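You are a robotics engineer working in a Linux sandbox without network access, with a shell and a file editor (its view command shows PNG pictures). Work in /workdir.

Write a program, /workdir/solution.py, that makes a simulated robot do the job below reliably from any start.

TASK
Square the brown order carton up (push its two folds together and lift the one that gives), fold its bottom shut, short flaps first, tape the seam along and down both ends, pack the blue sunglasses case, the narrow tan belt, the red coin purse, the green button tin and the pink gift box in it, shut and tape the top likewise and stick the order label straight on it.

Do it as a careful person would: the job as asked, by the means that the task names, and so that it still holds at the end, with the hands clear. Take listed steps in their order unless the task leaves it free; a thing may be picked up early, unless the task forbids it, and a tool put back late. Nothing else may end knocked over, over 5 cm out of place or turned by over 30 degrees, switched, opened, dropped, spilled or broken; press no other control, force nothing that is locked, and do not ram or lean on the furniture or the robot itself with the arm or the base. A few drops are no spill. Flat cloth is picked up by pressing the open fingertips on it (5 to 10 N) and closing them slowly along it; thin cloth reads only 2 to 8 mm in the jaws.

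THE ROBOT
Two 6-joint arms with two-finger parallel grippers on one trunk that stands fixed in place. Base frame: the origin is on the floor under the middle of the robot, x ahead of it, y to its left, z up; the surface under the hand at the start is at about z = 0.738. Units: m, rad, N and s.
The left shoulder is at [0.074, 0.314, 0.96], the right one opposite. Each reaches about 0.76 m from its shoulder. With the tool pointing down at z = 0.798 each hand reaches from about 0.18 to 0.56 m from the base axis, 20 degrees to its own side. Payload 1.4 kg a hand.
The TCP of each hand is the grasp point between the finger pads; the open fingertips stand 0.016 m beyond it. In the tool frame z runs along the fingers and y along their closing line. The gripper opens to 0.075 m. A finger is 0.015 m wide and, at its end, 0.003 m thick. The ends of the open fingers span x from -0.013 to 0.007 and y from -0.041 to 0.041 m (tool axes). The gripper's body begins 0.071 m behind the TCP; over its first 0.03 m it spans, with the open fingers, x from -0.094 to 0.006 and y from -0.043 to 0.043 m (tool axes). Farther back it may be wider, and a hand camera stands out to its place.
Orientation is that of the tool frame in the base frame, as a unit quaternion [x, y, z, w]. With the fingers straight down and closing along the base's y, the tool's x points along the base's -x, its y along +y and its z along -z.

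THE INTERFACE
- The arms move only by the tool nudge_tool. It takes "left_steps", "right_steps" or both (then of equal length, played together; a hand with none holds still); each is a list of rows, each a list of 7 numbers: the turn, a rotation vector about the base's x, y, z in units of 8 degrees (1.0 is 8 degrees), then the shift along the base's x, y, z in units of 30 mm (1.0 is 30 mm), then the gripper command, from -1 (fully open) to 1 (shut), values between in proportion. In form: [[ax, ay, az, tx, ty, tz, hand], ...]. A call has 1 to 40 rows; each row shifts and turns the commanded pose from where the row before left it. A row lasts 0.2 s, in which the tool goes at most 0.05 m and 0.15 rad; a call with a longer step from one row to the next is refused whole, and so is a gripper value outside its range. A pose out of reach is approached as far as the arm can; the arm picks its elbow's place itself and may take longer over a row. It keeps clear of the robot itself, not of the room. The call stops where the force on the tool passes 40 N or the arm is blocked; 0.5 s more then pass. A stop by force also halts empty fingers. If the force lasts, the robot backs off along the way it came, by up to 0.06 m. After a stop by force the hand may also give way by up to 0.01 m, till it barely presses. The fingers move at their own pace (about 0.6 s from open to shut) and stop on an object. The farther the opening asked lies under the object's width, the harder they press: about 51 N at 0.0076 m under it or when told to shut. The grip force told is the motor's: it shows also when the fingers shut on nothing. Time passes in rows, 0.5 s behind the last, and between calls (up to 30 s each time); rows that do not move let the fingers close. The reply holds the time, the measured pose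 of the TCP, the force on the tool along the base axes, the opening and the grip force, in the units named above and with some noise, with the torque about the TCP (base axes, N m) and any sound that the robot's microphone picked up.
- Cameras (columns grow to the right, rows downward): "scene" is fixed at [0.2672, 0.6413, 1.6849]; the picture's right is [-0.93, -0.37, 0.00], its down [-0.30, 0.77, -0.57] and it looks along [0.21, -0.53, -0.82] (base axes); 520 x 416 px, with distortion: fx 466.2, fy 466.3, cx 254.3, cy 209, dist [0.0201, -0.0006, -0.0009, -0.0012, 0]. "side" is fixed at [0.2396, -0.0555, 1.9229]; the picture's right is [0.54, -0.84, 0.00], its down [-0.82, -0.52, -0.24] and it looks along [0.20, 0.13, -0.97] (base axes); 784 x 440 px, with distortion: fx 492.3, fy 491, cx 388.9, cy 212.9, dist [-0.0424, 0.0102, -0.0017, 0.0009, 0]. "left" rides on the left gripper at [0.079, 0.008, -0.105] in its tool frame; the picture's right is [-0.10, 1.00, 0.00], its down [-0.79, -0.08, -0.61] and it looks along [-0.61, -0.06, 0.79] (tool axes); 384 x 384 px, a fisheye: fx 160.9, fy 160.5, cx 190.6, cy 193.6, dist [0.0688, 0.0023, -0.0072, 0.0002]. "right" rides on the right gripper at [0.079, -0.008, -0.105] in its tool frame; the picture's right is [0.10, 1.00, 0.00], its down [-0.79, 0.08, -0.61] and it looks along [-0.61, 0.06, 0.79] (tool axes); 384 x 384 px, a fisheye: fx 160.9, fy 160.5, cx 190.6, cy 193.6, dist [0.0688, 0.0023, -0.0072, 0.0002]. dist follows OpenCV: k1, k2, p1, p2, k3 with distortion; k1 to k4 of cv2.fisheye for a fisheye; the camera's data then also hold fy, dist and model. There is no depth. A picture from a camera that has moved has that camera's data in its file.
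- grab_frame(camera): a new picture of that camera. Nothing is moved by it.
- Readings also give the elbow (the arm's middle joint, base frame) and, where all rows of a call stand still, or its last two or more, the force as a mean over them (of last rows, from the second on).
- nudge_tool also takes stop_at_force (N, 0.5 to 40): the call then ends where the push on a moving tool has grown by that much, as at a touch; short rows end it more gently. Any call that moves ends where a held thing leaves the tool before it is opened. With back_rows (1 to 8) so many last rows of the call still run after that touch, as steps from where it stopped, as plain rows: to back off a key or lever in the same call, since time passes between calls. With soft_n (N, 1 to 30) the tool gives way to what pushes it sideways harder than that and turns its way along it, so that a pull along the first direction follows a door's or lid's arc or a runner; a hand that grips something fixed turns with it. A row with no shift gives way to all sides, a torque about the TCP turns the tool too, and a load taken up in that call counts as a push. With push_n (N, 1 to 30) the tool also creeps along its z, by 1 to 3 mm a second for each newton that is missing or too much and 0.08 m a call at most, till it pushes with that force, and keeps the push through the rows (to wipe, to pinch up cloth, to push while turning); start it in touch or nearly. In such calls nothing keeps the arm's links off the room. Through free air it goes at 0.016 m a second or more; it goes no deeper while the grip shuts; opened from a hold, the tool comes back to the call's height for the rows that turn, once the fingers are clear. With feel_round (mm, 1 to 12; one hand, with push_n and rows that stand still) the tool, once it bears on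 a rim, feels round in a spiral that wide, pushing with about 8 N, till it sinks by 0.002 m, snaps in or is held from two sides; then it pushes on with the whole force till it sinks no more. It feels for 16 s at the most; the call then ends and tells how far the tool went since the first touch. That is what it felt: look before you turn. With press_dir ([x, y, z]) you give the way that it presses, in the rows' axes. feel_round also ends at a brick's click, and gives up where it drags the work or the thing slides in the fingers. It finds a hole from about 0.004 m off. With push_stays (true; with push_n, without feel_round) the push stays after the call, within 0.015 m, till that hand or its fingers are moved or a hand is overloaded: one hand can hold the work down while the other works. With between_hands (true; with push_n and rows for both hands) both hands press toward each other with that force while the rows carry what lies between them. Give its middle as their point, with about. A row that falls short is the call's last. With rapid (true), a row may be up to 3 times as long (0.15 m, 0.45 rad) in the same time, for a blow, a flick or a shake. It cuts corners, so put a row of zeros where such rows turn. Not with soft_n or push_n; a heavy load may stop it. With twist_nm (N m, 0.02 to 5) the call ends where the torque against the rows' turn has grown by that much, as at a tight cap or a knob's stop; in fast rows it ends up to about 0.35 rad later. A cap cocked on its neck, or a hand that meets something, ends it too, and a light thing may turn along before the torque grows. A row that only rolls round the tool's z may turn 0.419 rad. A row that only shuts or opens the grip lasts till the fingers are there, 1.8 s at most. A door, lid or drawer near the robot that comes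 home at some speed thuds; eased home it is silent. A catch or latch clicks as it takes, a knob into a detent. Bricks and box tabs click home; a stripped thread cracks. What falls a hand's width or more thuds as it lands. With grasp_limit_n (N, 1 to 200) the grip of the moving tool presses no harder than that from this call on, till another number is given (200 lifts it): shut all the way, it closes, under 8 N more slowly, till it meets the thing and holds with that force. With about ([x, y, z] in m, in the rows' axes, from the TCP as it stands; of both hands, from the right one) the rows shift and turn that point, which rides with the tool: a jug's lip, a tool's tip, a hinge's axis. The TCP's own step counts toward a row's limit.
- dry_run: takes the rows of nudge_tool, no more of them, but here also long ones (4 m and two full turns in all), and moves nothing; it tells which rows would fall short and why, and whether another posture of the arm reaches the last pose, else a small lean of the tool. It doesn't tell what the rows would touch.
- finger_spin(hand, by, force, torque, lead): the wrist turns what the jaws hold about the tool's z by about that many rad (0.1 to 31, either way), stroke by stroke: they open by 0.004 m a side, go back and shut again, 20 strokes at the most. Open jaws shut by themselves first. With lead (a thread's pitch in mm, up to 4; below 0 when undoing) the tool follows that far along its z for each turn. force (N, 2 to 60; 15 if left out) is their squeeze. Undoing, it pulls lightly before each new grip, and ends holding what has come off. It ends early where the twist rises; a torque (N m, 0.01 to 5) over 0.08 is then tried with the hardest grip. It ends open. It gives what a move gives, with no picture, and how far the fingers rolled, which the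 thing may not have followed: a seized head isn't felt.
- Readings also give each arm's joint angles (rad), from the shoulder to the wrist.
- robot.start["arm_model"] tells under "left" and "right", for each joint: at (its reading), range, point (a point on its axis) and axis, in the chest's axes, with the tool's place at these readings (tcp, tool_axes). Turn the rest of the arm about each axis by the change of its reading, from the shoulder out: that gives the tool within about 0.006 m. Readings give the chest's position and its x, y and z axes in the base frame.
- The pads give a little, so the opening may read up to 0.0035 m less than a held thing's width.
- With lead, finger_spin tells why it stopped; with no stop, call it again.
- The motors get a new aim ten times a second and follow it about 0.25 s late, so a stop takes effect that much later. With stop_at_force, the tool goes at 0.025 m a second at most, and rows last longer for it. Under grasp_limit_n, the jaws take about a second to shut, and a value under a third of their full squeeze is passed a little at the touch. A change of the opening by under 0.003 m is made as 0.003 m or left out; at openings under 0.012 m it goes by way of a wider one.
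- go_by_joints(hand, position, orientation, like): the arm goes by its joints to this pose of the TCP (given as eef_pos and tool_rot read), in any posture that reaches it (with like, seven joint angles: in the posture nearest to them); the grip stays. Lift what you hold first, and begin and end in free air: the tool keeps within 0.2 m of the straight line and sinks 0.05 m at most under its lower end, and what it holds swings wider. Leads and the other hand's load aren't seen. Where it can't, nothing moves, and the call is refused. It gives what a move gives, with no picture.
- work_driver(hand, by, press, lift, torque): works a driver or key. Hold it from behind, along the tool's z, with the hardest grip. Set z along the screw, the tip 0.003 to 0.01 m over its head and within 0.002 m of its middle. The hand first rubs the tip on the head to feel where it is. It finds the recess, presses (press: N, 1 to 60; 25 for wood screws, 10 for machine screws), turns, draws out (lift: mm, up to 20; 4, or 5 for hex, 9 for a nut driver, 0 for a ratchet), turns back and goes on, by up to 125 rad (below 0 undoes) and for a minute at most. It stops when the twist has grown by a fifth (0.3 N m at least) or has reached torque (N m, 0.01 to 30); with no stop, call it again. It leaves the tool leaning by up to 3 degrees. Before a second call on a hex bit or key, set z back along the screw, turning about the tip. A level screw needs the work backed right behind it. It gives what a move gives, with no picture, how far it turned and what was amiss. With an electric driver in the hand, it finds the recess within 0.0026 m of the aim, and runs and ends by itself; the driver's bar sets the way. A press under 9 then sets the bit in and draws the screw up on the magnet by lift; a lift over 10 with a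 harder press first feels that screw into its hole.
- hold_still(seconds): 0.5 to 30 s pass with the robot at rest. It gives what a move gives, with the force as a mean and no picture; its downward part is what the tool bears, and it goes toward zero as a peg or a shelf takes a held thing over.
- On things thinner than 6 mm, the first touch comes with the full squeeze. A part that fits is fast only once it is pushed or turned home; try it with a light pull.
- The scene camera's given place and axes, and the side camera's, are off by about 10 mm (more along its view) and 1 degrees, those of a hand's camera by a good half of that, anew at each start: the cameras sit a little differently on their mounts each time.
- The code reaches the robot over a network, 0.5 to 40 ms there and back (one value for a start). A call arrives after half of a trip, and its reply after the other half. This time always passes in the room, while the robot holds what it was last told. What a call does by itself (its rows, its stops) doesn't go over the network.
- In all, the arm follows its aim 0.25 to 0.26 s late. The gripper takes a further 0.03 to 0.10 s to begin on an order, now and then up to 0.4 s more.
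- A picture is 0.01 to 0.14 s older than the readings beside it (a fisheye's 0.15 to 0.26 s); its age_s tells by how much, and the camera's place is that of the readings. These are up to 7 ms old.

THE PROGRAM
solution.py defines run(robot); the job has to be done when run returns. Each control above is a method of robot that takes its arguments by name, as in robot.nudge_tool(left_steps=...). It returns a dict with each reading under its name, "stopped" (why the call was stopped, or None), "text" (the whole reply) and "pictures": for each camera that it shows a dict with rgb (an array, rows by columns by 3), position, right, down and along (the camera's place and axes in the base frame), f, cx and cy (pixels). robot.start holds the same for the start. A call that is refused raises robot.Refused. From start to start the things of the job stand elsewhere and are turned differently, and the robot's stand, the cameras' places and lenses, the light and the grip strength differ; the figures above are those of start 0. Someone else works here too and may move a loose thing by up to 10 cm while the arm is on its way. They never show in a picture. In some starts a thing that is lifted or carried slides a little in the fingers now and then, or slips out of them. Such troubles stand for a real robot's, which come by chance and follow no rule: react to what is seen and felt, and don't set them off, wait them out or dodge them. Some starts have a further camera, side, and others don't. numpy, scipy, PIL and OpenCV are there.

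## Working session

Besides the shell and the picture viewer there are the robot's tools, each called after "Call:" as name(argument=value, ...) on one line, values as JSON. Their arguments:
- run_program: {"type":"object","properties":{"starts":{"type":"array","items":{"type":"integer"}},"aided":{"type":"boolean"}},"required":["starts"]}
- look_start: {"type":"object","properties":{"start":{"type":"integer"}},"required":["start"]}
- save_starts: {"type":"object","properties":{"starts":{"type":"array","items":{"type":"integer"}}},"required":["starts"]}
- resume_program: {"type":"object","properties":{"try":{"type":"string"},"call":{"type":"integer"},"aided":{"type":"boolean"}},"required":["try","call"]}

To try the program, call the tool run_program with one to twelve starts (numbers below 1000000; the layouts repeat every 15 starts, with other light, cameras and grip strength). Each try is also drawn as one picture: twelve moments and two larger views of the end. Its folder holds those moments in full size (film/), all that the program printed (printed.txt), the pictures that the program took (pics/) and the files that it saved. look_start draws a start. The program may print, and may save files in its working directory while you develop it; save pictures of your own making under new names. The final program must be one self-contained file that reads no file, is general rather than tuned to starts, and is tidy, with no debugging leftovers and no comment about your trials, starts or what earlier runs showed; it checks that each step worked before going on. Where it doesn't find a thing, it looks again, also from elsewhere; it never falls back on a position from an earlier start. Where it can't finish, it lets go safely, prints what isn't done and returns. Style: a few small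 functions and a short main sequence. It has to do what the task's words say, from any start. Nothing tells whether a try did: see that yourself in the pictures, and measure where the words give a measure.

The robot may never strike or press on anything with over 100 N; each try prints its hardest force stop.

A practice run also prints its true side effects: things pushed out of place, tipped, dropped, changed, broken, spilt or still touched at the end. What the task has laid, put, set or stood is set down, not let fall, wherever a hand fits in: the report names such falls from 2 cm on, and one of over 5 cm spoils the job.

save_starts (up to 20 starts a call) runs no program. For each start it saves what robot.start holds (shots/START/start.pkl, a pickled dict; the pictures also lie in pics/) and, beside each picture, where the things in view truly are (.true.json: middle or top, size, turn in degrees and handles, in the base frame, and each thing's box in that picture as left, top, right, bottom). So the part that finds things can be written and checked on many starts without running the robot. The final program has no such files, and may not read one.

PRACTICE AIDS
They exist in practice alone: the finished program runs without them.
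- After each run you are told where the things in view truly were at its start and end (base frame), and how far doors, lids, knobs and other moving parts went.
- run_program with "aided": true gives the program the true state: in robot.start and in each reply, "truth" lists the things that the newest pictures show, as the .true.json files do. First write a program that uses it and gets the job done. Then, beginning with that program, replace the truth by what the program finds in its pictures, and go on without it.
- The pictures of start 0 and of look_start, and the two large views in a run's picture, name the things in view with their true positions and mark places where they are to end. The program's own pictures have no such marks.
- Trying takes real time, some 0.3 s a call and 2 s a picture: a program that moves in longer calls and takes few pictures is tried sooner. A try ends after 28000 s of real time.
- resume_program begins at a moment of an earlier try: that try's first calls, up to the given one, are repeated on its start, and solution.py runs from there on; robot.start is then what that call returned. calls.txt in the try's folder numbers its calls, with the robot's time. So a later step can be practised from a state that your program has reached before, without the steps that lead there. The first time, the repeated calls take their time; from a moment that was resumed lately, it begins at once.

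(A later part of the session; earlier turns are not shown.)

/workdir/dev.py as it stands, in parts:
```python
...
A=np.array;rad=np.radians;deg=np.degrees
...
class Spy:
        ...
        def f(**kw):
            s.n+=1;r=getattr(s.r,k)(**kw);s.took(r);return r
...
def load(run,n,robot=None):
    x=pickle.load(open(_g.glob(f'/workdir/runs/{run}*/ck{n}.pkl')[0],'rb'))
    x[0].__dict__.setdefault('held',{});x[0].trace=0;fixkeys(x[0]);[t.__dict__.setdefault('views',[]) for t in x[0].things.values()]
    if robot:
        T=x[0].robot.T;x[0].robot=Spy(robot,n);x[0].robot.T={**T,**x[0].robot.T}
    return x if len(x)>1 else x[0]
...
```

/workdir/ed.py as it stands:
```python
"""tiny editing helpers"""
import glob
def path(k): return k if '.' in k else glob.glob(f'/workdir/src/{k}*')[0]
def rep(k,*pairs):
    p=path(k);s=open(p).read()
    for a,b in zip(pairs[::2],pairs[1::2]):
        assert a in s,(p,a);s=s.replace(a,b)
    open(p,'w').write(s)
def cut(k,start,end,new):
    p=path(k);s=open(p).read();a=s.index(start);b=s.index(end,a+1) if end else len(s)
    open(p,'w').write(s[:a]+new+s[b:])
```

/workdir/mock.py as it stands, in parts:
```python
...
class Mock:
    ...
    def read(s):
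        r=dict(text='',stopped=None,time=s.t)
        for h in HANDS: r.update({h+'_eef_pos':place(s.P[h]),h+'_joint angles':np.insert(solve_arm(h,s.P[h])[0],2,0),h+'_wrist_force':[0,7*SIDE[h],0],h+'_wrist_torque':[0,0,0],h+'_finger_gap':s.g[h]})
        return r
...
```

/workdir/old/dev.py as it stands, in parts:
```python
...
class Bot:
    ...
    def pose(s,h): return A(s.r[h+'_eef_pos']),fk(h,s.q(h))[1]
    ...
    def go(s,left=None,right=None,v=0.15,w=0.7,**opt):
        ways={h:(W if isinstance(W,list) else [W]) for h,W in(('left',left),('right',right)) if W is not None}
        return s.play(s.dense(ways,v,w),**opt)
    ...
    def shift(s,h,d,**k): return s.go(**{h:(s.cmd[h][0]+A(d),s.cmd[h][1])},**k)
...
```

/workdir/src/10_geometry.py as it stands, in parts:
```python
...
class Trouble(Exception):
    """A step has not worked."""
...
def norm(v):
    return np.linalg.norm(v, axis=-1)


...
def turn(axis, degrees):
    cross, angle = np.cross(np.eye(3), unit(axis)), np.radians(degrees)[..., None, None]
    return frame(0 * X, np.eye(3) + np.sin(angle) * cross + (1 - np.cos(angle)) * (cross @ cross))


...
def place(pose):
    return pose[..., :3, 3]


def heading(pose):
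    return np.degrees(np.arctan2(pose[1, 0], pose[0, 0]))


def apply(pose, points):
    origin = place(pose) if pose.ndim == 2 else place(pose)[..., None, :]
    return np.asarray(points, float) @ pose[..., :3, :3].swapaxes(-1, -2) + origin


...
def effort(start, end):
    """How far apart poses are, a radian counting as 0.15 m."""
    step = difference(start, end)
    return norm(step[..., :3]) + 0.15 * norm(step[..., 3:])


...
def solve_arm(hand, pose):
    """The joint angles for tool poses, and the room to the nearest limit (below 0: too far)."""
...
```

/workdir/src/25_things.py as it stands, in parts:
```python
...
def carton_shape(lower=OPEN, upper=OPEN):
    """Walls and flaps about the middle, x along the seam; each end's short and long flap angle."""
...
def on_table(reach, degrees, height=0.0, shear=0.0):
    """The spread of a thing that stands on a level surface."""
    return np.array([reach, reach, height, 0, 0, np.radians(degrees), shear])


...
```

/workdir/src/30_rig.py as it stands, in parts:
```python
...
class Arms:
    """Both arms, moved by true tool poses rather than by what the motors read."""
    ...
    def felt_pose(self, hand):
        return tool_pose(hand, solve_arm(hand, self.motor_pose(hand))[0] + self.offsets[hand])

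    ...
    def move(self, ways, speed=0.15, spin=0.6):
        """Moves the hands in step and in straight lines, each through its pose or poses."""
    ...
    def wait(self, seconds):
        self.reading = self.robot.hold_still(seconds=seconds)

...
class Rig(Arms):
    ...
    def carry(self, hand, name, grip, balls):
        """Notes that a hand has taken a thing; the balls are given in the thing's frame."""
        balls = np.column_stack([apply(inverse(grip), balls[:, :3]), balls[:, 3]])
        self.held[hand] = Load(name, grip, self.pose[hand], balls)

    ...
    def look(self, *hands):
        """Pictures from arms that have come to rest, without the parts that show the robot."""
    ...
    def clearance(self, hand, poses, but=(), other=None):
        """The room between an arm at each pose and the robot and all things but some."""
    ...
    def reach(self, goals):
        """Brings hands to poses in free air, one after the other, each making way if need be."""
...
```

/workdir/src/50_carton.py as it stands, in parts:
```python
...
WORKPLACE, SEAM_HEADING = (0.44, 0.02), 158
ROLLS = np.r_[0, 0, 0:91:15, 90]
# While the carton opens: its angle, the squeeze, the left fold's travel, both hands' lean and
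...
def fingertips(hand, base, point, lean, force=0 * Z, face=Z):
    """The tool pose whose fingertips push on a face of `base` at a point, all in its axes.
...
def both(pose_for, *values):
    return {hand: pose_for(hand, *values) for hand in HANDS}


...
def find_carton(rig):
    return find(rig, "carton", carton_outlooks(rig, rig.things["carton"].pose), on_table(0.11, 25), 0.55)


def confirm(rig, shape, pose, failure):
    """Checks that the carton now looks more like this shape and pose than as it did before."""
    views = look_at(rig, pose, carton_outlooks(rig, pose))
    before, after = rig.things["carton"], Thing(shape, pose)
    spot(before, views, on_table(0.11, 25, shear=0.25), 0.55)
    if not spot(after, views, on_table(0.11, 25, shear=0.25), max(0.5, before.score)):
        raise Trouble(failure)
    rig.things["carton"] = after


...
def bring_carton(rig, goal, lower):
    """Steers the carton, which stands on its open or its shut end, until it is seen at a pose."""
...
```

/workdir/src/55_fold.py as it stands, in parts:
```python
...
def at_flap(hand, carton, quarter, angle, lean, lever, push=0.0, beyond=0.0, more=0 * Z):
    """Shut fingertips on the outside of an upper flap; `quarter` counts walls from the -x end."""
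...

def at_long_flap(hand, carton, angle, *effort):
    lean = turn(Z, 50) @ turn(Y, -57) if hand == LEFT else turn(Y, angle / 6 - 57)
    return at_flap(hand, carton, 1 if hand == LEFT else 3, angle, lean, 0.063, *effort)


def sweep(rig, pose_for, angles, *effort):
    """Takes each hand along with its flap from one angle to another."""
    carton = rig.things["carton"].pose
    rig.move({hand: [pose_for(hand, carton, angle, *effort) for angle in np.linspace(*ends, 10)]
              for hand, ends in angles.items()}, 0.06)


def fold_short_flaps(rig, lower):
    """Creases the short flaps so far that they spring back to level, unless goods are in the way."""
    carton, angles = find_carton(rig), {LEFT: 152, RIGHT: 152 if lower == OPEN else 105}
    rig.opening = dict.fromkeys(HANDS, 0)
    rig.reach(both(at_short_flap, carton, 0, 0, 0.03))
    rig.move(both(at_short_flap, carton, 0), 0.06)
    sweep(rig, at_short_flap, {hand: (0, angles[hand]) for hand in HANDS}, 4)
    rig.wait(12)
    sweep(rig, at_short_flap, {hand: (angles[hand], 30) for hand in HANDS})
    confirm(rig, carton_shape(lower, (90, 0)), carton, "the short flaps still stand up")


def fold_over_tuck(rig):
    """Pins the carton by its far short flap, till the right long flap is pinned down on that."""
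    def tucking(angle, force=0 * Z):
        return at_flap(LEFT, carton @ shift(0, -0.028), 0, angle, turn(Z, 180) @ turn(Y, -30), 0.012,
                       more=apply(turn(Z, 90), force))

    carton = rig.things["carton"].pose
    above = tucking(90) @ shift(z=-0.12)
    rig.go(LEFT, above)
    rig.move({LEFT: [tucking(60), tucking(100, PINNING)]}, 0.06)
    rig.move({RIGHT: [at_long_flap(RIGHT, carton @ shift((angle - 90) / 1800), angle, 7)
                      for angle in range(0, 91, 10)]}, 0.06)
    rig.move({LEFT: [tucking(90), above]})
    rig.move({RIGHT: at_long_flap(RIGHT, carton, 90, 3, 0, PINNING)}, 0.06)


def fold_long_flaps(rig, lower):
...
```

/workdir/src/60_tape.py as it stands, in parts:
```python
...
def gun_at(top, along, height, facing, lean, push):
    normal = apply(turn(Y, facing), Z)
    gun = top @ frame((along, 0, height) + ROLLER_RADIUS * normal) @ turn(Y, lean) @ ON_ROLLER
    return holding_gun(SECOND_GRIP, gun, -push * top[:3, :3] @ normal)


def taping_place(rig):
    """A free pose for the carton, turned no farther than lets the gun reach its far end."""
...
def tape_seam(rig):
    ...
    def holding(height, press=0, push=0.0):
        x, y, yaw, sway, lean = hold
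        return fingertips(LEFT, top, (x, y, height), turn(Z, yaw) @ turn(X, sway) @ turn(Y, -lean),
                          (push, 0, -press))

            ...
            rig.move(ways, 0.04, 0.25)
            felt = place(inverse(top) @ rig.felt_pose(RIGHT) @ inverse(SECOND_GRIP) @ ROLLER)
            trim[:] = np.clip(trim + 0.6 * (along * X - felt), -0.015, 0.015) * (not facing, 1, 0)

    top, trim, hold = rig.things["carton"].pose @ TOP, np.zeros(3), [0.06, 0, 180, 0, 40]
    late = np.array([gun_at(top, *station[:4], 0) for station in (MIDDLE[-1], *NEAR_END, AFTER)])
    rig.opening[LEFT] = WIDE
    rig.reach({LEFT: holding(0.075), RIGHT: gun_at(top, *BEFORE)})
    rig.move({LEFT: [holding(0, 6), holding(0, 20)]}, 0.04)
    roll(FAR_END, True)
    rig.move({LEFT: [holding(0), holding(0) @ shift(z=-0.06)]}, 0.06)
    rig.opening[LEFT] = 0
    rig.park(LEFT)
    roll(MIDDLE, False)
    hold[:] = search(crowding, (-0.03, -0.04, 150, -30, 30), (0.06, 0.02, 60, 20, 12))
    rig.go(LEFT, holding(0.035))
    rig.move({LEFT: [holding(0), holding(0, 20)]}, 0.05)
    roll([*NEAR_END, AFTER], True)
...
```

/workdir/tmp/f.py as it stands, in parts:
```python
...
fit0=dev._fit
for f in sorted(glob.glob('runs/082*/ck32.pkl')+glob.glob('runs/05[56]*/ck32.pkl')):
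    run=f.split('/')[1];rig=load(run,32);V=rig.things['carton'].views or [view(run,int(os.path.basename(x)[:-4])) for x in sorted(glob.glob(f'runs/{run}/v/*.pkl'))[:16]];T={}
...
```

```bash
cd /workdir && sed -i "s#+glob.glob('runs/05\[56\]\*/ck32.pkl')##" tmp/f.py && ./py tmp/f.py 4
```

```text
start15 carto 0.78(0.78) 1 -0° board 0.83(0.83) 1 0° tape  0.64(0.64) 0 -0° tray 0.56(0.56) 0 -0° label 0.65(0.54) 3 1° label 0.65(0.54) 3 1° 18.9s
start16 carto 0.68(0.68) 1 -0° board 0.75(0.75) 0 0° tape  0.55(0.55) 0 -0° tray 0.55(0.55) 0 -0° label 0.58(0.49) 6 1° label 0.58(0.49) 6 1° 16.7s
start19 carto 0.81(0.81) 1 -0° board 0.80(0.80) 2 1° tape  0.69(0.69) 0 -0° tray 0.48(0.48) 0 -0° label 0.66(0.58) 5 1° label 0.66(0.58) 6 1° 16.9s
start20 carto 0.82(0.82) 0 0° board 0.83(0.83) 1 0° tape  0.65(0.65) 0 -0° tray 0.58(0.58) 1 -1° label 0.64(0.46) 10 -1° label 0.64(0.46) 10 -1° 17.8s
start21 carto 0.79(0.79) 1 0° board 0.80(0.80) 0 0° tape  0.65(0.65) 1 0° tray 0.44(0.44) 1 1° label 0.64(0.55) 9 1° label 0.64(0.55) 9 1° 17.3s
start22 carto 0.75(0.75) 0 0° board 0.80(0.80) 0 0° tape  0.66(0.66) 1 -0° tray 0.42(0.42) 0 -0° label 0.62(0.54) 8 -4° label 0.62(0.54) 8 -2° 17.0s
start23 carto 0.73(0.73) 1 -0° board 0.71(0.71) 0 0° tape  0.57(0.57) 0 0° tray 0.46(0.46) 0 -0° label 0.61(0.41) 22 -2° label 0.61(0.41) 22 -2° 16.9s
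start24 carto 0.83(0.83) 0 -0° board 0.77(0.77) 1 0° tape  0.67(0.67) 0 -0° tray 0.38(0.38) 1 -0° label 0.65(0.57) 4 -0° label 0.65(0.57) 3 1° 16.8s
start25 carto 0.78(0.78) 0 -0° board 0.78(0.78) 2 -0° tape  0.70(0.70) 0 -0° tray 0.53(0.54) 1 179° label 0.59(0.52) 6 1° label 0.59(0.52) 6 1° 16.7s
start26 carto 0.75(0.75) 1 0° board 0.72(0.72) 0 -0° tape  0.64(0.64) 1 -0° tray 0.37(0.37) 2 -0° label 0.55(0.48) 7 0° label 0.55(0.48) 7 1° 17.1s
start32 carto 0.78(0.78) 0 0° board 0.82(0.82) 0 0° tape  0.67(0.67) 0 0° tray 0.52(0.52) 0 -0° label 0.59(0.55) 3 0° label 0.59(0.55) 3 0° 16.7s
start33 carto 0.76(0.76) 1 0° board 0.53(0.53) 0 0° tape  0.62(0.62) 0 0° tray 0.38(0.38) 0 -0° label 0.50(0.51) 8 1° label 0.50(0.51) 8 0° 17.1s
```

```bash
cd /workdir && for s in 16 21 33 15; do echo == $s; awk '/^STEP 4/,/^STEP 5/' runs/082_start$s/out.txt | cut -c1-170; done; ./py tmp/l.py 082_start16 138 150; cat tmp/t.py mock.py
```

```text
== 16
STEP 4 folding the long bottom flaps
  see 126 carton 0.80  [0.404 0.012] 90  moved 1 err [-2  1 -1] [-0.  -0.   0.7]
  see 137 carton 0.64  [0.439 0.015] 154  moved 5 err [ 1  1 -1] [0.  0.  2.2]
  (before 0.67)  see 149 carton 0.68  [ 0.413 -0.036] 156 skew 2 moved 57 err [ 1  2 -1] [0.  0.  1.6]
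149 DONE fold_long_flaps L[ 1  0 -1] R[ 0  0 -1] | bbf=8 fbf=53 ftf=2 lbf=93 lw=88 rbf=92 [0.374, -0.113, 0.886] -24.0 90 
CK 149 t=282
STEP 5 taping the bottom
== 21
STEP 4 folding the long bottom flaps
  see 141 carton 0.83  [ 0.38  -0.004] 85  moved 1 err [-5  0 -1] [-0. -0. -1.]
  see 152 carton 0.70  [0.429 0.057] 161  moved 7 err [-7  6 -1] [0.  0.  4.6]
  (before 0.69)  see 164 carton 0.73  [0.405 0.003] 159 skew 1 moved 59 err [-4  2 -1] [0.  0.  0.5]
164 DONE fold_long_flaps L[1 1 0] R[ 1 -1  0] | bbf=9 fbf=52 ftf=2 lbf=92 lw=88 rbf=93 [0.359, -0.087, 0.877] -23.0 90 
CK 164 t=312
STEP 5 taping the bottom
== 33
STEP 4 folding the long bottom flaps
  see 125 carton 0.80  [ 0.44  -0.002] 89  moved 2 err [-7  2  0] [-0.  -0.   0.5]
  see 136 carton 0.64  [0.437 0.021] 156  moved 3 err [-6  7  0] [0.  0.  2.9]
  (before 0.62)  see 148 carton 0.67  [ 0.414 -0.03 ] 155 skew 2 moved 56 err [-3  6  0] [ 0.   0.  -0.9]
148 DONE fold_long_flaps L[-1  0 -2] R[ 0  1 -1] | bbf=8 fbf=53 ftf=4 lbf=93 lw=87 rbf=91 [0.383, -0.101, 0.88] -21.0 90 
CK 148 t=282
STEP 5 taping the bottom
== 15
STEP 4 folding the long bottom flaps
  see 126 carton 0.80  [0.41  0.027] 91  moved 1 err [-5  2 -1] [ 0.  -0.   0.2]
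  see 137 carton 0.75  [0.437 0.028] 161  moved 9 err [-4  2 -1] [0.  0.  2.4]
  see 148 carton 0.75  [0.436 0.023] 161  moved 5 err [-5  3 -1] [0.  0.  4.2]
  (before 0.63)  see 160 carton 0.74  [0.436 0.02 ] 159 skew 1 moved 3 err [-5  1 -1] [0.  0.  2.3]
160 DONE fold_long_flaps L[-1  0 -1] R[-2  0 -1] | bbf=53 fbf=53 lbf=91 lw=87 rbf=92 [0.4, -0.056, 0.867] -21.0 90 
CK 160 t=308
STEP 5 taping the bottom
138 L[139 -159 74] F[0 0 0] R[-1 125 61] F[-2 -1 0] lbf=94 rbf=92 | C [0 2 1] [0 0 -2]
139 L[1 -124 61] F[3 1 -1] R[0 125 61] F[-1 -1 0] lbf=94 rbf=92 | C [0 2 1] [0 0 -2]
140 L[-7 -49 1] F[1 -9 7] R[3 39 0] F[2 11 15] bbf=13 lbf=94 lw=88 rbf=92 | C [0 36 1] [0 0 -2]
142 L[-1 -43 41] F[-1 0 -2] R[0 41 40] F[-2 -2 0] bbf=8 fbf=53 lbf=93 lw=88 rbf=92 | C [2 60 1] [0 0 0]
143 L[0 -63 64] F[1 0 -1] R[-2 60 62] F[0 1 -2] bbf=8 fbf=53 lbf=93 lw=88 rbf=92 | C [2 60 1] [0 0 0]
144 L[112 -92 139] F[-1 -1 -1] R[-2 59 63] F[0 0 -2] bbf=8 fbf=53 lbf=93 lw=88 rbf=92 | C [2 60 1] [0 0 0]
147 L[112 -92 139] F[0 0 -1] R[13 142 139] F[-1 1 -3] bbf=8 fbf=53 lbf=93 lw=88 rbf=92 | C [2 60 1] [0 0 0]
150 L[136 -72 147] F[-1 0 -1] R[14 84 139] F[1 1 -1] bbf=8 fbf=53 lbf=93 lw=88 rbf=92 | C [0 3 1] [0 0 -2]
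from mock import *
import seq,dev,io
dev.snap=dev.save=dev.st=lambda *a:0
for s in map(int,sys.argv[1:] or (15,16,17,20,21,22,24,25,26,28,29)):
    rig=mocked(pickle.load(open(f'tmp/rig{s}.pkl','rb')));t=time.time();f=io.StringIO();rig.patience=2
    with contextlib.redirect_stdout(f): steps(rig,1)
    print('==',s,'t %.0f cpu %.0f'%(rig.robot.t,time.time()-t),*['\n'+l for l in f.getvalue().split('\n') if l and not l.startswith(('STEP','ALL','  tape'))])
"""kinematics-only stand-in, to check reach and routes offline"""
import dev
from dev import *
_take=dev.take;_look_at=dev.look_at
class Mock:
    class Refused(Exception): pass
    def __init__(s,poses): s.P=dict(poses);s.g={h:.075 for h in HANDS};s.t=0;s.n=0;s.now={};s.T={};s.start=s.read()
    def read(s):
        r=dict(text='',stopped=None,time=s.t)
        for h in HANDS: r.update({h+'_eef_pos':place(s.P[h]),h+'_joint angles':np.insert(solve_arm(h,s.P[h])[0],2,0),h+'_wrist_force':[0,7*SIDE[h],0],h+'_wrist_torque':[0,0,0],h+'_finger_gap':s.g[h]})
        return r
    def nudge_tool(s,**k):
        s.n+=1
        for h in HANDS:
            for r in map(A,k.get(h+'_steps',[])):
                assert norm(r[3:6])*.03<=.05 and rad(norm(r[:3])*8)<=.15,r
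                s.P[h]=frame(place(s.P[h])+.03*r[3:6],Rotation.from_rotvec(rad(8*r[:3])).as_matrix()@s.P[h][:3,:3]);s.g[h]=max((1-r[6])*WIDE/2,getattr(s,'w',0))
        s.t+=.5+.2*max(len(k.get(h+'_steps',[])) for h in HANDS);return s.read()
    def hold_still(s,seconds): s.t+=seconds;s.n+=1;return s.read()
def mocked(rig):
    fixkeys(rig)
    rig.__dict__.setdefault("held",{});rig.things["tray"].shape=tray_shape();rig.offsets={h:np.zeros(6) for h in HANDS};rig.sent=dict(rig.pose);rig.robot=Mock(rig.pose);rig.reading=rig.robot.start
    [t.__dict__.setdefault("views",[]) for t in rig.things.values()]
    Rig.look=lambda s,*h:[];dev.spot=lambda *a:True
    def play(s,paths,**o):
        for h,P in paths.items():
            q,m=solve_arm(h,A(P));w=[f.function for f in __import__('inspect').stack(0)[1:4]]
            if m.min()<0.02: print('!! reach',w,h,m.argmin(),len(P),m.min().round(2),q[m.argmin()])
            th,s.things=s.things,{k:t for k,t in s.things.items() if k=='board'}
            c=s.clearance(h,A(P),other=A(paths.get(OTHER[h],s.pose[OTHER[h]])));c2=s.clearance(h,A(P));s.things=th
            if c.min()<.003: print('!! near',w,h,c.argmin(),len(P),c.min().round(3),'arm' if c2.min()>c.min() else 'body/board')
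        return dev._play(s,paths,**o)
    def take(rig,h,n,g,w,*a): rig.robot.w=w;return _take(rig,h,n,g,w,*a)
    dev.take=take;dev.taped_share=lambda *a:1;dev.look_at=lambda *a:_look_at(*a) or [0]
    Arms.play=play;return rig
```

```bash
cd /workdir && cat tmp/w.py; awk '/^STEP 15/,0' runs/082_start26/out.txt | cut -c1-220; ./py - <<'E'
from dev import *
import glob
for s in (15,16,19,20,21,22,23,24,25,26,32,33):
    run=f'082_start{s}';out=open(f'runs/{run}/out.txt').read();n=int(out.split('DONE fold_long_flaps')[0].split('\n')[-1]);rig=load(run,n);C=rig.things['carton'].pose;o=[]
    for dz in (0,-.083):
        carton=shift(z=dz)@C
        def tucking(angle): return at_flap(LEFT, carton @ shift(0, -0.028), 0, angle, turn(Z, 180) @ turn(Y, -30), 0.012)
        R=A([at_long_flap(RIGHT, carton @ shift((angle - 90) / 1800), angle) for angle in range(0, 91, 10)])
        rig.things={};T=tucking(100)
        o.append('room %.2f %.2f lean %.0f clear %s'%(solve_arm(LEFT,T)[1],solve_arm(LEFT,tucking(90)@shift(z=-.12))[1],deg(np.arccos(-T[2,2])),(1000*rig.clearance(RIGHT,R,other=T)).round().astype(int)))
    print(s,place(C),'%.0f'%heading(C),*o)
E
```

```text
from mock import *
import seq,dev
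seq.snap=seq.save=seq.st=lambda *a:0
for s in map(int,sys.argv[1:] or (15,16,17,20,21,22,24,25,26,28,29)):
    rig=mocked(pickle.load(open(f'tmp/rig{s}.pkl','rb')));print('==',s)
    c=rig.things['carton']=Thing(carton_shape(SHUT,SHUT),np.eye(4));c.pose=facing_place(rig);rig.opening=dict.fromkeys(HANDS,0)
    try: find_carton(rig);g=peel_label(rig);P=inverse(rig.things['label feeder'].pose)@rig.pose[RIGHT];print('tilt %.0f yaw %.0f side %d'%(deg(np.arctan(P[0,1]/P[2,1])),deg(np.arcsin(P[1,2])),np.sign(P[2,1])));stick_label(rig,g)
    except Trouble as e: print('TROUBLE',e,[f.name for f in __import__('traceback').extract_tb(e.__traceback__)])
STEP 15 folding the long top flaps
  see 518 carton 0.66  [0.423 0.002] 84  moved 3 err [8 0 0] [-0. -0. -2.]
  see 529 carton 0.72  [0.446 0.022] 163  moved 7 err [ 7 -2 -1] [-0.  -0.   1.2]
  see 540 carton 0.70  [0.454 0.023] 158  moved 2 err [ 9 -2 -1] [-0.  -0.   0.9]
  # 544 ['right hand out of reach, approached as far as the arm can: row 16 (row 16: the arm would meet the other arm; short by 0.006 m and 0.017 rad)']
  (before 0.58)  see 557 carton 0.60  [0.459 0.049] 158 skew -1 moved 26 err [ 6 -5 -1] [-0.  -0.   1.7]
557 DONE fold_long_flaps L[ 0  1 -2] R[1 0 0] | btf=30 fbf=90 ftf=45 lbf=89 ltf=91 lw=88 rtf=88 [0.5, 0.13, 0.786] -25.0 90 
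CK 557 t=1083
STEP 16 taping the top
  see 563 carton 0.58  [0.458 0.051] 159  moved 2 err [ 6 -3 -1] [-0.  -0.   2.8]
  see 574 carton 0.54 NO [0.453 0.02 ] 158  moved 0 err [-12  -4  -1] [-0.  -0.   3.5]
  see 580 carton 0.64  [0.473 0.022] 155  moved 20 err [ 7 -2 -1] [-0.  -0.   0.8]
  see 591 carton 0.56  [0.477 0.02 ] 158  moved 24 err [ 8 -3 -1] [-0.  -0.   3.8]
  WHY goal right room 0.15  ['tape gun #51 -4'] all -4 | from right room 0.35  [] all 182
TROUBLE 592 the right hand finds no free way ['use_gun', 'bring_carton', 'steer', 'reach', '_go2', 'go']
592   state L[0 0 0] R[1 0 2] | bbf=90 btf=28 fbf=90 ftf=45 lbf=89 ltf=91 lw=88 [0.52, 0.098, 0.786] -27.0 90 
Trying again: the right hand finds no free way.
  see 599 carton 0.55  [0.478 0.02 ] 157  moved 1 err [ 8 -3 -1] [-0.  -0.   2.4]
  WHY goal right room 0.17  ['tape gun #51 -2'] all -2 | from right room 0.32  [] all 174
TROUBLE 600 the right hand finds no free way ['use_gun', 'bring_carton', 'steer', 'reach', '_go2', 'go']
600   state L[ 0 -1  0] R[-2 -1 -2] | bbf=90 btf=28 fbf=90 ftf=45 lbf=89 ltf=91 lw=88 [0.52, 0.098, 0.786] -27.0 90 
Trying again: the right hand finds no free way.
  see 607 carton 0.60  [0.478 0.021] 156  moved 1 err [ 9 -3 -1] [-0.  -0.   1.8]
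  WHY goal right room 0.17  ['tape gun #51 -0'] all -0 | from right room 0.31  [] all 176
TROUBLE 608 the right hand finds no free way ['use_gun', 'bring_carton', 'steer', 'reach', '_go2', 'go']
608   state L[ 0  0 -1] R[-2 -1 -2] | bbf=90 btf=28 fbf=90 ftf=45 lbf=89 ltf=91 lw=88 [0.52, 0.098, 0.786] -27.0 90 
GAVE UP 
15 [0.436 0.02  0.87 ] 159 room 0.20 0.12 lean 30 clear [59 48 37 28 20 17 14 13 10  7] room 0.60 0.69 lean 30 clear [59 48 37 28 20 17 14 13 10  7]
16 [ 0.413 -0.036  0.882] 156 room 0.18 0.24 lean 34 clear [59 48 37 27 19 14 11 10  9  8] room 0.34 0.50 lean 30 clear [59 48 37 28 20 17 14 13 10  7]
19 [0.438 0.014 0.871] 156 room 0.18 0.19 lean 31 clear [59 47 37 27 20 16 13 12 10  8] room 0.51 0.67 lean 30 clear [59 48 37 28 20 17 14 13 10  7]
20 [0.436 0.022 0.883] 162 room 0.16 0.07 lean 30 clear [59 48 37 28 20 17 14 13 10  7] room 0.59 0.63 lean 30 clear [59 48 37 28 20 17 14 13 10  7]
21 [0.405 0.003 0.882] 159 room 0.34 0.19 lean 30 clear [59 48 37 28 20 17 14 13 10  7] room 0.77 0.67 lean 30 clear [59 48 37 28 20 17 14 13 10  7]
22 [0.439 0.02  0.886] 160 room 0.17 0.13 lean 31 clear [59 47 37 27 20 16 13 12  9  9] room 0.51 0.61 lean 30 clear [59 48 37 28 20 17 14 13 10  7]
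23 [0.435 0.015 0.881] 158 room 0.17 0.14 lean 31 clear [59 47 37 27 20 16 13 12 10  8] room 0.53 0.64 lean 30 clear [59 48 37 28 20 17 14 13 10  7]
24 [0.438 0.015 0.876] 159 room 0.18 0.16 lean 31 clear [59 47 37 27 20 16 13 12 10  8] room 0.53 0.65 lean 30 clear [59 48 37 28 20 17 14 13 10  7]
25 [0.437 0.019 0.884] 158 room 0.16 0.12 lean 31 clear [59 47 37 27 20 16 13 12 10  8] room 0.53 0.63 lean 30 clear [59 48 37 28 20 17 14 13 10  7]
26 [0.451 0.015 0.872] 159 room 0.15 0.21 lean 32 clear [59 47 37 27 19 15 12 11  9  8] room 0.39 0.59 lean 30 clear [59 48 37 28 20 17 14 13 10  7]
32 [0.439 0.026 0.877] 160 room 0.18 0.12 lean 30 clear [59 48 37 28 20 17 14 13 10  7] room 0.60 0.67 lean 30 clear [59 48 37 28 20 17 14 13 10  7]
33 [ 0.414 -0.03   0.881] 155 room 0.18 0.23 lean 33 clear [59 47 37 27 19 15 12 11  9  8] room 0.37 0.54 lean 30 clear [59 48 37 28 20 17 14 13 10  7]
```

```bash
cd /workdir && grep -hE "see .* moved ([2-9][0-9]|[0-9]{3}) " runs/082_start{15,19,20,22,25,26,32}/out.txt -H | cut -c14-130; ./py - <<'E'
from dev import *
for s in (15,21,26):
  run=f'082_start{s}';out=open(f'runs/{run}/out.txt').read();n=int(out.split('DONE fold_long_flaps')[0].split('\n')[-1]);rig=load(run,n);C=taping_place(rig)
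  for yaw,lean in ((0,57),(0,62),(0,67),(20,62),(-20,62),(20,67)):
    o=[]
    for dz in (0,-.083):
        carton=shift(z=dz)@C
        T=at_flap(LEFT, carton @ shift(0, -0.028), 0, 100, turn(Z, 180) @ turn(Y, -30), 0.012)
        R=A([at_flap(RIGHT, carton @ shift((angle - 90) / 1800), 3,angle,turn(Z,yaw)@turn(Y,-lean),.063) for angle in range(0, 91, 15)])
        R=np.vstack([[at_flap(RIGHT, carton, 3,0,turn(Z,yaw)@turn(Y,-lean),.063,0,.03)],R])
        o.append('room %.2f body %s clear %s'%(solve_arm(RIGHT,R)[1].min(),(1000*rig.clearance(RIGHT,R,['carton'])).round().astype(int)[[0,1,3,-1]],(1000*rig.clearance(RIGHT,R,list(rig.things),other=T)).round().astype(int)[3:]))
    print(s,yaw,lean,*o)
E
```

```text
t15/out.txt:  see 32 table 0.70  [0.325 0.   ] -2  moved 75 
t15/out.txt:  see 32 board 0.83  [0.769 0.101] -3  moved 103 
t15/out.txt:  see 333 belt 0.93  [0.662 0.298] 38  moved 100 err [-2 -1  0] [0. 0. 1.]
t15/out.txt:  see 333 coin purse 0.86  [0.558 0.458] 17  moved 90 err [-1  0  0] [0.  0.  6.1]
t15/out.txt:  see 333 button tin 0.78  [0.563 0.289] 49  moved 102 err [-2 -1 -1] [0.  0.  1.6]
t15/out.txt:  see 333 gift box 0.75  [0.652 0.466] -1  moved 97 err [-2  0  0] [ 0.   0.  -0.6]
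t15/out.txt:  see 350 belt 0.93  [0.548 0.285] -34  moved 98 err [-4 -2  0] [0.  0.  1.4]
t15/out.txt:  see 350 coin purse 0.92  [0.439 0.441] 12  moved 92 err [-3 -2  0] [0.  0.  0.5]
t15/out.txt:  see 350 button tin 0.89  [0.449 0.274] -30  moved 99 err [-4 -1 -1] [0.  0.  1.4]
t15/out.txt:  see 350 gift box 0.85  [0.534 0.452] 91  moved 98 err [-3 -2  0] [ 0.   0.  -0.1]
t19/out.txt:  see 32 table 0.64  [0.276 0.   ] -1  moved 26 
t19/out.txt:  see 32 board 0.80  [ 0.732 -0.013] 11  moved 22 
t19/out.txt:  see 333 belt 0.94  [0.56 0.6 ] -90  moved 99 err [-6  7  0] [ 0.  0. -0.]
t19/out.txt:  see 333 coin purse 0.98  [0.466 0.433] -53  moved 92 err [-4  5  0] [ 0.   0.  -0.1]
t19/out.txt:  see 333 button tin 0.92  [0.612 0.514] -13  moved 98 err [-6  6  0] [ 0.   0.  -0.1]
t19/out.txt:  see 333 gift box 0.71  [0.415 0.512] 27  moved 99 err [-5  4  0] [0.  0.  1.1]
t19/out.txt:  see 350 belt 0.93  [0.508 0.569] -83  moved 98 err [-6  6  0] [0.  0.  0.3]
t19/out.txt:  see 350 coin purse 0.99  [0.426 0.432] -54  moved 63 err [-4  6  0] [0.  0.  0.3]
t19/out.txt:  see 350 button tin 0.90  [0.56  0.482] -122  moved 97 err [-7  5  0] [ 0.   0.  -0.4]
t19/out.txt:  see 350 gift box 0.56  [0.365 0.482] -65  moved 98 err [-3  2  0] [ 0.   0.  -0.4]
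t20/out.txt:  see 32 board 0.83  [0.711 0.008] 5  moved 40 
t20/out.txt:  see 353 belt 0.96  [0.385 0.465] -9  moved 99 err [5 3 0] [0.  0.  1.1]
t20/out.txt:  see 353 coin purse 0.98  [0.531 0.342] 26  moved 93 err [4 2 0] [ 0.   0.  -0.7]
t20/out.txt:  see 353 button tin 0.69  [0.479 0.5  ] 85  moved 96 err [5 1 0] [0. 0. 1.]
t20/out.txt:  see 353 gift box 0.92  [0.443 0.308] 16  moved 100 err [4 3 0] [ 0.   0.  -0.5]
t20/out.txt:  see 672 label feeder 0.50  [ 0.476 -0.61 ] -86  moved 46 err [  7 -74   0] [ 0.   0.  17.1]
t22/out.txt:  see 32 table 0.56  [0.304 0.   ] -5  moved 54 
t22/out.txt:  see 198 tape gun 0.77  [ 0.43  -0.238] -51  moved 25 err [-5  7  0] [ 0.   0.  -1.8]
t22/out.txt:  see 377 belt 0.93  [0.656 0.364] 61  moved 99 err [1 2 0] [ 0.   0.  -1.3]
t22/out.txt:  see 377 coin purse 0.92  [0.56  0.529] 9  moved 92 err [2 2 0] [0.  0.  2.1]
t22/out.txt:  see 377 button tin 0.94  [0.557 0.361] 45  moved 99 err [2 2 0] [ 0.   0.  -0.7]
t22/out.txt:  see 377 gift box 0.54  [0.562 0.542] 92  moved 103 err [-92  12   0] [0.  0.  5.8]
t22/out.txt:  see 395 belt 0.93  [0.656 0.365] -25  moved 98 err [1 3 0] [ 0.  0. -1.]
t22/out.txt:  see 395 coin purse 0.94  [0.56  0.527] 9  moved 92 err [1 1 0] [0.  0.  2.1]
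t22/out.txt:  see 395 button tin 0.85  [0.557 0.359] -47  moved 99 err [2 1 0] [ 0.   0.  -0.9]
t22/out.txt:  see 395 gift box 0.45  [0.561 0.541] 7  moved 103 err [-93  11   0] [ 0.   0.  11.5]
t22/out.txt:  see 412 belt 0.95  [0.528 0.335] -25  moved 99 err [0 1 0] [ 0.   0.  -0.9]
t22/out.txt:  see 412 coin purse 0.95  [0.43  0.498] 10  moved 91 err [1 0 0] [0. 0. 2.]
t22/out.txt:  see 412 button tin 0.98  [0.428 0.331] 50  moved 99 err [1 2 0] [ 0.   0.  -1.1]
t22/out.txt:  see 412 gift box 0.42  [0.434 0.51 ] 86  moved 100 err [-91   8   0] [ 0.   0.  -1.2]
t22/out.txt:  see 450 gift box 0.64  [0.521 0.504] -179  moved 87 err [-4  2  0] [0.  0.  4.1]
t22/out.txt:  see 565 carton 0.70  [0.46  0.079] 147  moved 63 err [-4 -3  0] [-0.  -0.  -0.6]
t22/out.txt:  (before 0.66)  see 604 carton 0.66  [0.481 0.06 ] 129 skew -2 moved 52 err [ 0 -1  0] [-0.  -0.  -1.1]
t22/out.txt:  see 732 carton 0.76  [0.348 0.101] 103  moved 114 
t22/out.txt:  see 743 carton 0.86  [0.387 0.025] 95  moved 54 err [-2  0  0] [-0.  -0.  -1.1]
t22/out.txt:  see 754 carton 0.88  [0.402 0.021] 88  moved 38 err [-2  0  0] [-0.   0.  -1.2]
t22/out.txt:  see 765 carton 0.83  [0.408 0.022] 91  moved 32 err [4 1 0] [-0.   0.   1.8]
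t22/out.txt:  see 776 carton 0.89  [0.406 0.02 ] 87  moved 34 err [0 1 0] [-0.   0.  -1.3]
t22/out.txt:  see 788 carton 0.88  [0.406 0.021] 87  moved 34 err [0 1 0] [-0.   0.  -0.8]
t22/out.txt:  see 799 carton 0.87  [0.407 0.021] 86  moved 33 err [-1  1  0] [-0.   0.  -0.9]
t22/out.txt:  see 810 carton 0.84  [0.413 0.017] 84  moved 27 err [2 0 0] [-0.   0.  -1.3]
t22/out.txt:  see 821 carton 0.87  [0.412 0.017] 84  moved 28 err [1 1 0] [-0.   0.  -1.4]
t22/out.txt:  see 832 carton 0.87  [0.412 0.017] 84  moved 28 err [0 0 0] [-0.   0.  -0.8]
t25/out.txt:  see 32 board 0.78  [0.69  0.034] 5  moved 69 
t25/out.txt:  see 50 carton 0.85  [0.461 0.032] -3  moved 20 
t25/out.txt:  see 345 belt 0.95  [0.378 0.461] 29  moved 101 err [-7  0  0] [0.  0.  3.1]
t25/out.txt:  see 345 coin purse 0.92  [0.511 0.601] 111  moved 92 err [-4  2  0] [ 0.   0.  -1.5]
t25/out.txt:  see 345 button tin 0.88  [0.347 0.556] 18  moved 99 err [-6  1  0] [0.  0.  2.7]
t25/out.txt:  see 345 gift box 0.84  [0.54  0.511] -170  moved 99 err [-6  2  0] [ 0.   0.  -1.5]
t26/out.txt:  see 32 table 0.62  [0.338 0.   ] 0  moved 88 
t26/out.txt:  see 32 board 0.72  [0.787 0.05 ] -14  moved 63 
t26/out.txt:  see 352 belt 0.85  [0.645 0.546] -1  moved 96 err [6 1 0] [ 0.  0. -1.]
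t26/out.txt:  see 352 coin purse 0.95  [0.519 0.406] -66  moved 92 err [9 1 0] [ 0.   0.  -1.1]
t26/out.txt:  see 352 button tin 0.87  [0.678 0.452] -109  moved 96 err [ 6  0 -1] [ 0.   0.  -0.3]
t26/out.txt:  see 352 gift box 0.85  [0.487 0.494] -76  moved 99 err [9 0 0] [0.  0.  0.4]
t26/out.txt:  see 369 belt 0.83  [0.542 0.509] 10  moved 95 err [ 5 -1  0] [ 0.  0. -1.]
t26/out.txt:  see 369 coin purse 0.96  [0.412 0.373] -67  moved 93 err [8 1 0] [ 0.   0.  -0.7]
t26/out.txt:  see 369 button tin 0.84  [0.572 0.413] -14  moved 96 err [ 5  0 -1] [ 0.   0.  -0.3]
t26/out.txt:  see 369 gift box 0.91  [0.383 0.462] 12  moved 99 err [ 8 -1  0] [0.  0.  0.3]
t26/out.txt:  (before 0.58)  see 557 carton 0.60  [0.459 0.049] 158 skew -1 moved 26 err [ 6 -5 -1] [-0.  -0.   1.7]
t26/out.txt:  see 580 carton 0.64  [0.473 0.022] 155  moved 20 err [ 7 -2 -1] [-0.  -0.   0.8]
t26/out.txt:  see 591 carton 0.56  [0.477 0.02 ] 158  moved 24 err [ 8 -3 -1] [-0.  -0.   3.8]
t32/out.txt:  see 32 table 0.62  [0.215 0.   ] -3  moved 35 
t32/out.txt:  see 32 board 0.82  [ 0.656 -0.059] -1  moved 111 
t32/out.txt:  see 365 belt 0.90  [0.42  0.327] 43  moved 99 err [-1 -1  0] [0.  0.  0.9]
t32/out.txt:  see 365 coin purse 0.92  [0.497 0.5  ] -48  moved 91 err [-1 -2  0] [ 0.   0.  -0.9]
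t32/out.txt:  see 365 button tin 0.93  [0.36  0.405] -17  moved 97 err [ 0 -2  0] [0.  0.  1.3]
t32/out.txt:  see 365 gift box 0.78  [0.554 0.427] 32  moved 98 err [-3  0  0] [0.  0.  0.4]
15 0 57 room 0.81 body [162 192 189 166] clear [29 23 22 23 21] room 0.73 body [125 130 132  86] clear [29 23 22 23 21]
15 0 62 room 0.74 body [149 180 176 153] clear [31 26 25 26 25] room 0.65 body [114 120 118  73] clear [31 26 25 26 25]
15 0 67 room 0.68 body [136 167 163 141] clear [32 28 27 29 28] room 0.58 body [104 111 104  59] clear [32 28 27 29 28]
15 20 62 room 0.50 body [181 161 168 156] clear [29 23 19 18 19] room 0.50 body [116  86 102  73] clear [29 23 19 18 19]
15 -20 62 room 0.70 body [125 150 150 133] clear [33 29 29 26 20] room 0.48 body [ 86 118 118  73] clear [33 29 29 26 20]
15 20 67 room 0.41 body [169 149 157 142] clear [32 26 22 21 23] room 0.41 body [108  76  94  59] clear [32 26 22 21 23]
21 0 57 room 0.88 body [165 178 174 145] clear [29 23 22 23 21] room 0.76 body [104  95  93  80] clear [29 23 22 23 21]
21 0 62 room 0.82 body [152 164 160 134] clear [31 26 25 26 25] room 0.68 body [90 81 80 72] clear [31 26 25 26 25]
21 0 67 room 0.76 body [139 150 147 123] clear [32 28 27 29 28] room 0.60 body [77 67 68 59] clear [32 28 27 29 28]
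21 20 62 room 0.54 body [164 164 158 122] clear [29 23 19 18 19] room 0.54 body [81 81 76 57] clear [29 23 19 18 19]
21 -20 62 room 0.77 body [130 157 160 147] clear [33 29 29 26 20] room 0.54 body [ 93  90 100  73] clear [33 29 29 26 20]
21 20 67 room 0.46 body [150 150 145 111] clear [32 26 22 21 23] room 0.46 body [67 67 63 50] clear [32 26 22 21 23]
26 0 57 room 0.80 body [169 179 177 151] clear [28 22 19 20 23] room 0.78 body [101  96  98  86] clear [29 23 22 23 21]
26 0 62 room 0.74 body [157 165 164 140] clear [30 24 22 23 26] room 0.71 body [87 82 86 73] clear [31 26 25 26 25]
26 0 67 room 0.67 body [144 151 151 131] clear [31 26 25 27 29] room 0.63 body [74 68 74 59] clear [32 28 27 29 28]
26 20 62 room 0.50 body [164 162 156 124] clear [28 22 18 16 18] room 0.50 body [81 81 81 67] clear [29 23 19 18 19]
26 -20 62 room 0.75 body [131 158 158 141] clear [31 27 26 27 21] room 0.53 body [ 94  91 105  73] clear [33 29 29 26 20]
26 20 67 room 0.41 body [150 149 143 113] clear [31 24 20 19 21] room 0.41 body [67 67 69 59] clear [32 26 22 21 23]
```

```bash
cd /workdir && ./py - <<'E'
from ed import *
cut('55','def at_long_flap',None,'''def at_long_flap(hand, carton, angle, *effort):
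    lean = turn(Z, 50) @ turn(Y, -57) if hand == LEFT else turn(Y, -42)
    return at_flap(hand, carton, 1 if hand == LEFT else 3, angle, lean, 0.063, *effort)


def sweep(rig, pose_for, angles, *effort):
    """Takes each hand along with its flap from one angle to another."""
    carton = rig.things["carton"].pose
    rig.move({hand: [pose_for(hand, carton, angle, *effort) for angle in np.linspace(*ends, 10)]
              for hand, ends in angles.items()}, 0.06)


def crease(rig, pose_for, angles, sprung, shape):
    """Holds two folded flaps till they have set, lets them spring back, and checks the outcome."""
    carton = rig.things["carton"].pose
    rig.wait(12)
    short = max(norm(place(rig.felt_pose(hand) - pose_for(hand, carton, angles[hand])))
                for hand in HANDS)
    print("  short", [round(1000*norm(place(rig.felt_pose(hand) - pose_for(hand, carton, angles[hand])))) for hand in HANDS])
    sweep(rig, pose_for, {hand: (angles[hand], sprung) for hand in HANDS})
    rig.move(both(pose_for, carton, sprung, 0, 0.03))
    if short > 0.02:
        raise Trouble("a flap has not gone down")
    rig.things["carton"].shape = shape
    if effort(find_carton(rig), carton) > 0.03:
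        raise Trouble("the carton has slid away instead of folding")


def fold_short_flaps(rig, lower):
    """Creases the short flaps so far that they spring back to level, unless goods are in the way."""
    carton, angles = find_carton(rig), {LEFT: 155, RIGHT: 155 if lower == OPEN else 105}
    rig.opening = dict.fromkeys(HANDS, 0)
    rig.reach(both(at_short_flap, carton, 0, 0, 0.03))
    rig.move(both(at_short_flap, carton, 0), 0.06)
    sweep(rig, at_short_flap, {hand: (0, angles[hand]) for hand in HANDS}, 4)
    crease(rig, at_short_flap, angles, 40, carton_shape(lower, (90, 0)))


def fold_over_tuck(rig):
    """Pins the carton by its far short flap, till the right long flap is pinned down on that."""
    def tucking(angle, force=0 * Z):
        return at_flap(LEFT, carton @ shift(0, -0.032), 0, angle, turn(Z, 180) @ turn(Y, -30), 0.012,
                       more=apply(turn(Z, 90), force))

    def folding(angle, *effort):
        return at_flap(RIGHT, carton @ shift((angle - 90) / 1800), 3, angle, turn(Y, -64), 0.063, *effort)

    carton = rig.things["carton"].pose
    above = tucking(90) @ shift(z=-0.12)
    rig.reach({RIGHT: folding(0, 0, 0.03), LEFT: above})
    rig.move({LEFT: [tucking(60), tucking(100, PINNING)]}, 0.06)
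    rig.move({RIGHT: [folding(angle, 7) for angle in range(0, 91, 10)]}, 0.06)
    rig.move({LEFT: [tucking(90), above]})
    rig.move({RIGHT: [at_long_flap(RIGHT, carton, 90, 3, 0, force) for force in (0, PINNING)]}, 0.06)


def fold_long_flaps(rig, lower):
    """Creases the long flaps, one hand always pinning the light carton while the other folds."""
    bring_carton(rig, taping_place(rig), lower)
    carton, rig.opening = rig.things["carton"].pose, dict.fromkeys(HANDS, 0)
    fold_over_tuck(rig)
    rig.go(LEFT, at_long_flap(LEFT, carton, 0, 0, 0.03))
    sweep(rig, at_long_flap, {LEFT: (0, 90)}, 7)
    crease(rig, at_long_flap, dict.fromkeys(HANDS, 90), 50, carton_shape(lower, AJAR))


''')
rep('50','on_table(0.11, 25), 0.55)\n\n\ndef confirm','SHOVED, 0.5)\n\n\ndef confirm','on_table(0.11, 25, shear=0.25)','SHOVED','ROLLS = np','SHOVED = on_table(0.11, 25, shear=0.25)\nROLLS = np')
E
./py tmp/t.py 16 26; grep -n "CK" runs/082_start{16,21,33,26,22}/out.txt | cut -c6- | tr '\n' ' ' | sed 's/082_start[0-9]*.out.txt:[0-9]*:CK//g'
```

```text
== 16 t 249 cpu 12 
  short [14, 14] 
  short [25, 51] 
TROUBLE 78 a flap has not gone down ['fold_long_flaps', 'crease'] 
Trying again: a flap has not gone down. 
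  short [25, 51] 
TROUBLE 93 a flap has not gone down ['fold_long_flaps', 'crease'] 
GAVE UP 
== 26 t 254 cpu 13 
  short [14, 14] 
  short [25, 52] 
TROUBLE 78 a flap has not gone down ['fold_long_flaps', 'crease'] 
Trying again: a flap has not gone down. 
  short [25, 52] 
TROUBLE 93 a flap has not gone down ['fold_long_flaps', 'crease'] 
GAVE UP 
 32 t=30  76 t=141  102 t=175  120 t=216  149 t=282  227 t=438  249 t=468  32 t=31  91 t=166  117 t=203  135 t=245  164 t=312  253 t=491  291 t=544  32 t=28  75 t=137  101 t=177  119 t=217  148 t=282  32 t=30  76 t=136  102 t=171  139 t=248  179 t=336  246 t=462  268 t=491  285 t=523  291 t=530  316 t=566  342 t=605  342 t=605  369 t=651  385 t=693  401 t=735  417 t=774  433 t=813  449 t=852  475 t=895  512 t=974  557 t=1083  32 t=30  76 t=139  102 t=174  120 t=216  149 t=286  237 t=436  259 t=468  309 t=556  315 t=562  340 t=602  367 t=643  367 t=643  412 t=709  428 t=744  444 t=783  460 t=819  476 t=856  492 t=891  518 t=926  536 t=970  604 t=1140  704 t=1341  726 t=1373 
```

```bash
cd /workdir && cat > gom.sh <<'E'
#!/bin/bash
# gom.sh '{start:(run,call,"statements"),...}'  -> throw-away solution.py that resumes by the start in its folder name
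cat > /workdir/solution.py <<F
import sys; sys.path.insert(0,'/workdir')
from seq import *
def run(robot):
    s=int(os.getcwd().split('start')[-1].split('_')[0]);r,n,todo=$1[s]
    rig=load('%03d_start%d'%(r,s),n,robot)
    with open('out.txt','w',1) as f, contextlib.redirect_stdout(f):
        try: exec(todo,{**globals(),'rig':rig})
        except Trouble as e: print('TROUBLE',e,[f.name for f in __import__('traceback').extract_tb(e.__traceback__)])
F
E
chmod +x gom.sh; ./py - <<'E'
from ed import *
rep('mock.py','    Arms.play=play;return rig','''    def crease(rig,f,a,*m): rig.move({h:f(h,rig.things['carton'].pose,a[h]) for h in HANDS});return _crease(rig,f,a,*m)
    dev.crease=crease;Arms.play=play;return rig''','_take=dev.take;','_take=dev.take;_crease=dev.crease;')
rep('60','''    rig.move({LEFT: [holding(0, 6), holding(0, 20)]}, 0.04)
''','''    rig.look(*HANDS); rig.go(RIGHT, gun_at(top, -END - 0.03, 0.08, -90, 15, 0)); rig.look(*HANDS); rig.go(RIGHT, gun_at(top, *BEFORE))
    rig.move({LEFT: [holding(0, 6), holding(0, 20)]}, 0.04)
''')
E
./py tmp/t.py 16 26; ./gom.sh '{16:(82,120,"rig.patience=1;steps(rig,4,6)"),21:(82,117,"rig.patience=1;steps(rig,3,5)"),24:(82,161,"rig.patience=1;use_gun(rig,OPEN)")}'
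```

```text
== 16 t 957 cpu 76 
  short [0, 0] 
  short [0, 0] 
!! reach ['go', '_go2', 'tape_seam'] right 2 3 0.02 [ 0.298  0.69   0.476  0.692  0.775 -0.55 ] 
  short [0, 0] 
  short [0, 0]
== 26 t 311 cpu 20 
  short [0, 0] 
  short [0, 0] 
  WHY goal right room -0.02 [ 0.3  0.8  0.4  0.7  0.8 -0.6] [] all 68 | from right room 0.32  [] all 36 
TROUBLE 103 the right hand finds no free way ['use_gun', 'tape_seam', '_go2', 'go'] 
Trying again: the right hand finds no free way. 
  WHY goal right room -0.09 [ 0.3  0.8  0.2  0.8  0.8 -0.5] [] all 65 | from right room 0.26  [] all 36 
TROUBLE 125 the right hand finds no free way ['use_gun', 'tape_seam', '_go2', 'go'] 
GAVE UP 
```

```bash
cd /workdir && ./py - <<'E'
from ed import *
rep('60','gun_at(top, -END - 0.03, 0.08, -90, 15, 0)','gun_at(top, -END - 0.03, 0.05, -90, 22, 0)')
E
./py - <<'E'
from dev import *
for s,n in((24,161),(26,179)):
    rig=load(f'082_start{s}',n);top=rig.things['carton'].pose@TOP;rig.carry(RIGHT,'tape gun',SECOND_GRIP,GUN_BALLS);rig.opening[LEFT]=WIDE
    L=fingertips(LEFT, top, (.06, 0, .075), turn(Z, 180) @ turn(Y, -40))
    for a in ((-END-.03,-.02,5),(-END-.03,.05,22),(-END-.03,.08,30),(-END-.03,.02,15)):
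        P=gun_at(top,a[0],a[1],-90,a[2],0);print(s,a,solve_arm(RIGHT,P)[1].round(2),rig.clearance(RIGHT,P,other=L).round(3))
E
```

```text
24 (-0.153, -0.02, 5) 0.45 0.035
24 (-0.153, 0.05, 22) 0.75 0.052
24 (-0.153, 0.08, 30) 0.86 0.073
24 (-0.153, 0.02, 15) 0.65 0.041
26 (-0.153, -0.02, 5) 0.32 0.035
26 (-0.153, 0.05, 22) 0.65 0.052
26 (-0.153, 0.08, 30) 0.81 0.074
26 (-0.153, 0.02, 15) 0.54 0.042
```

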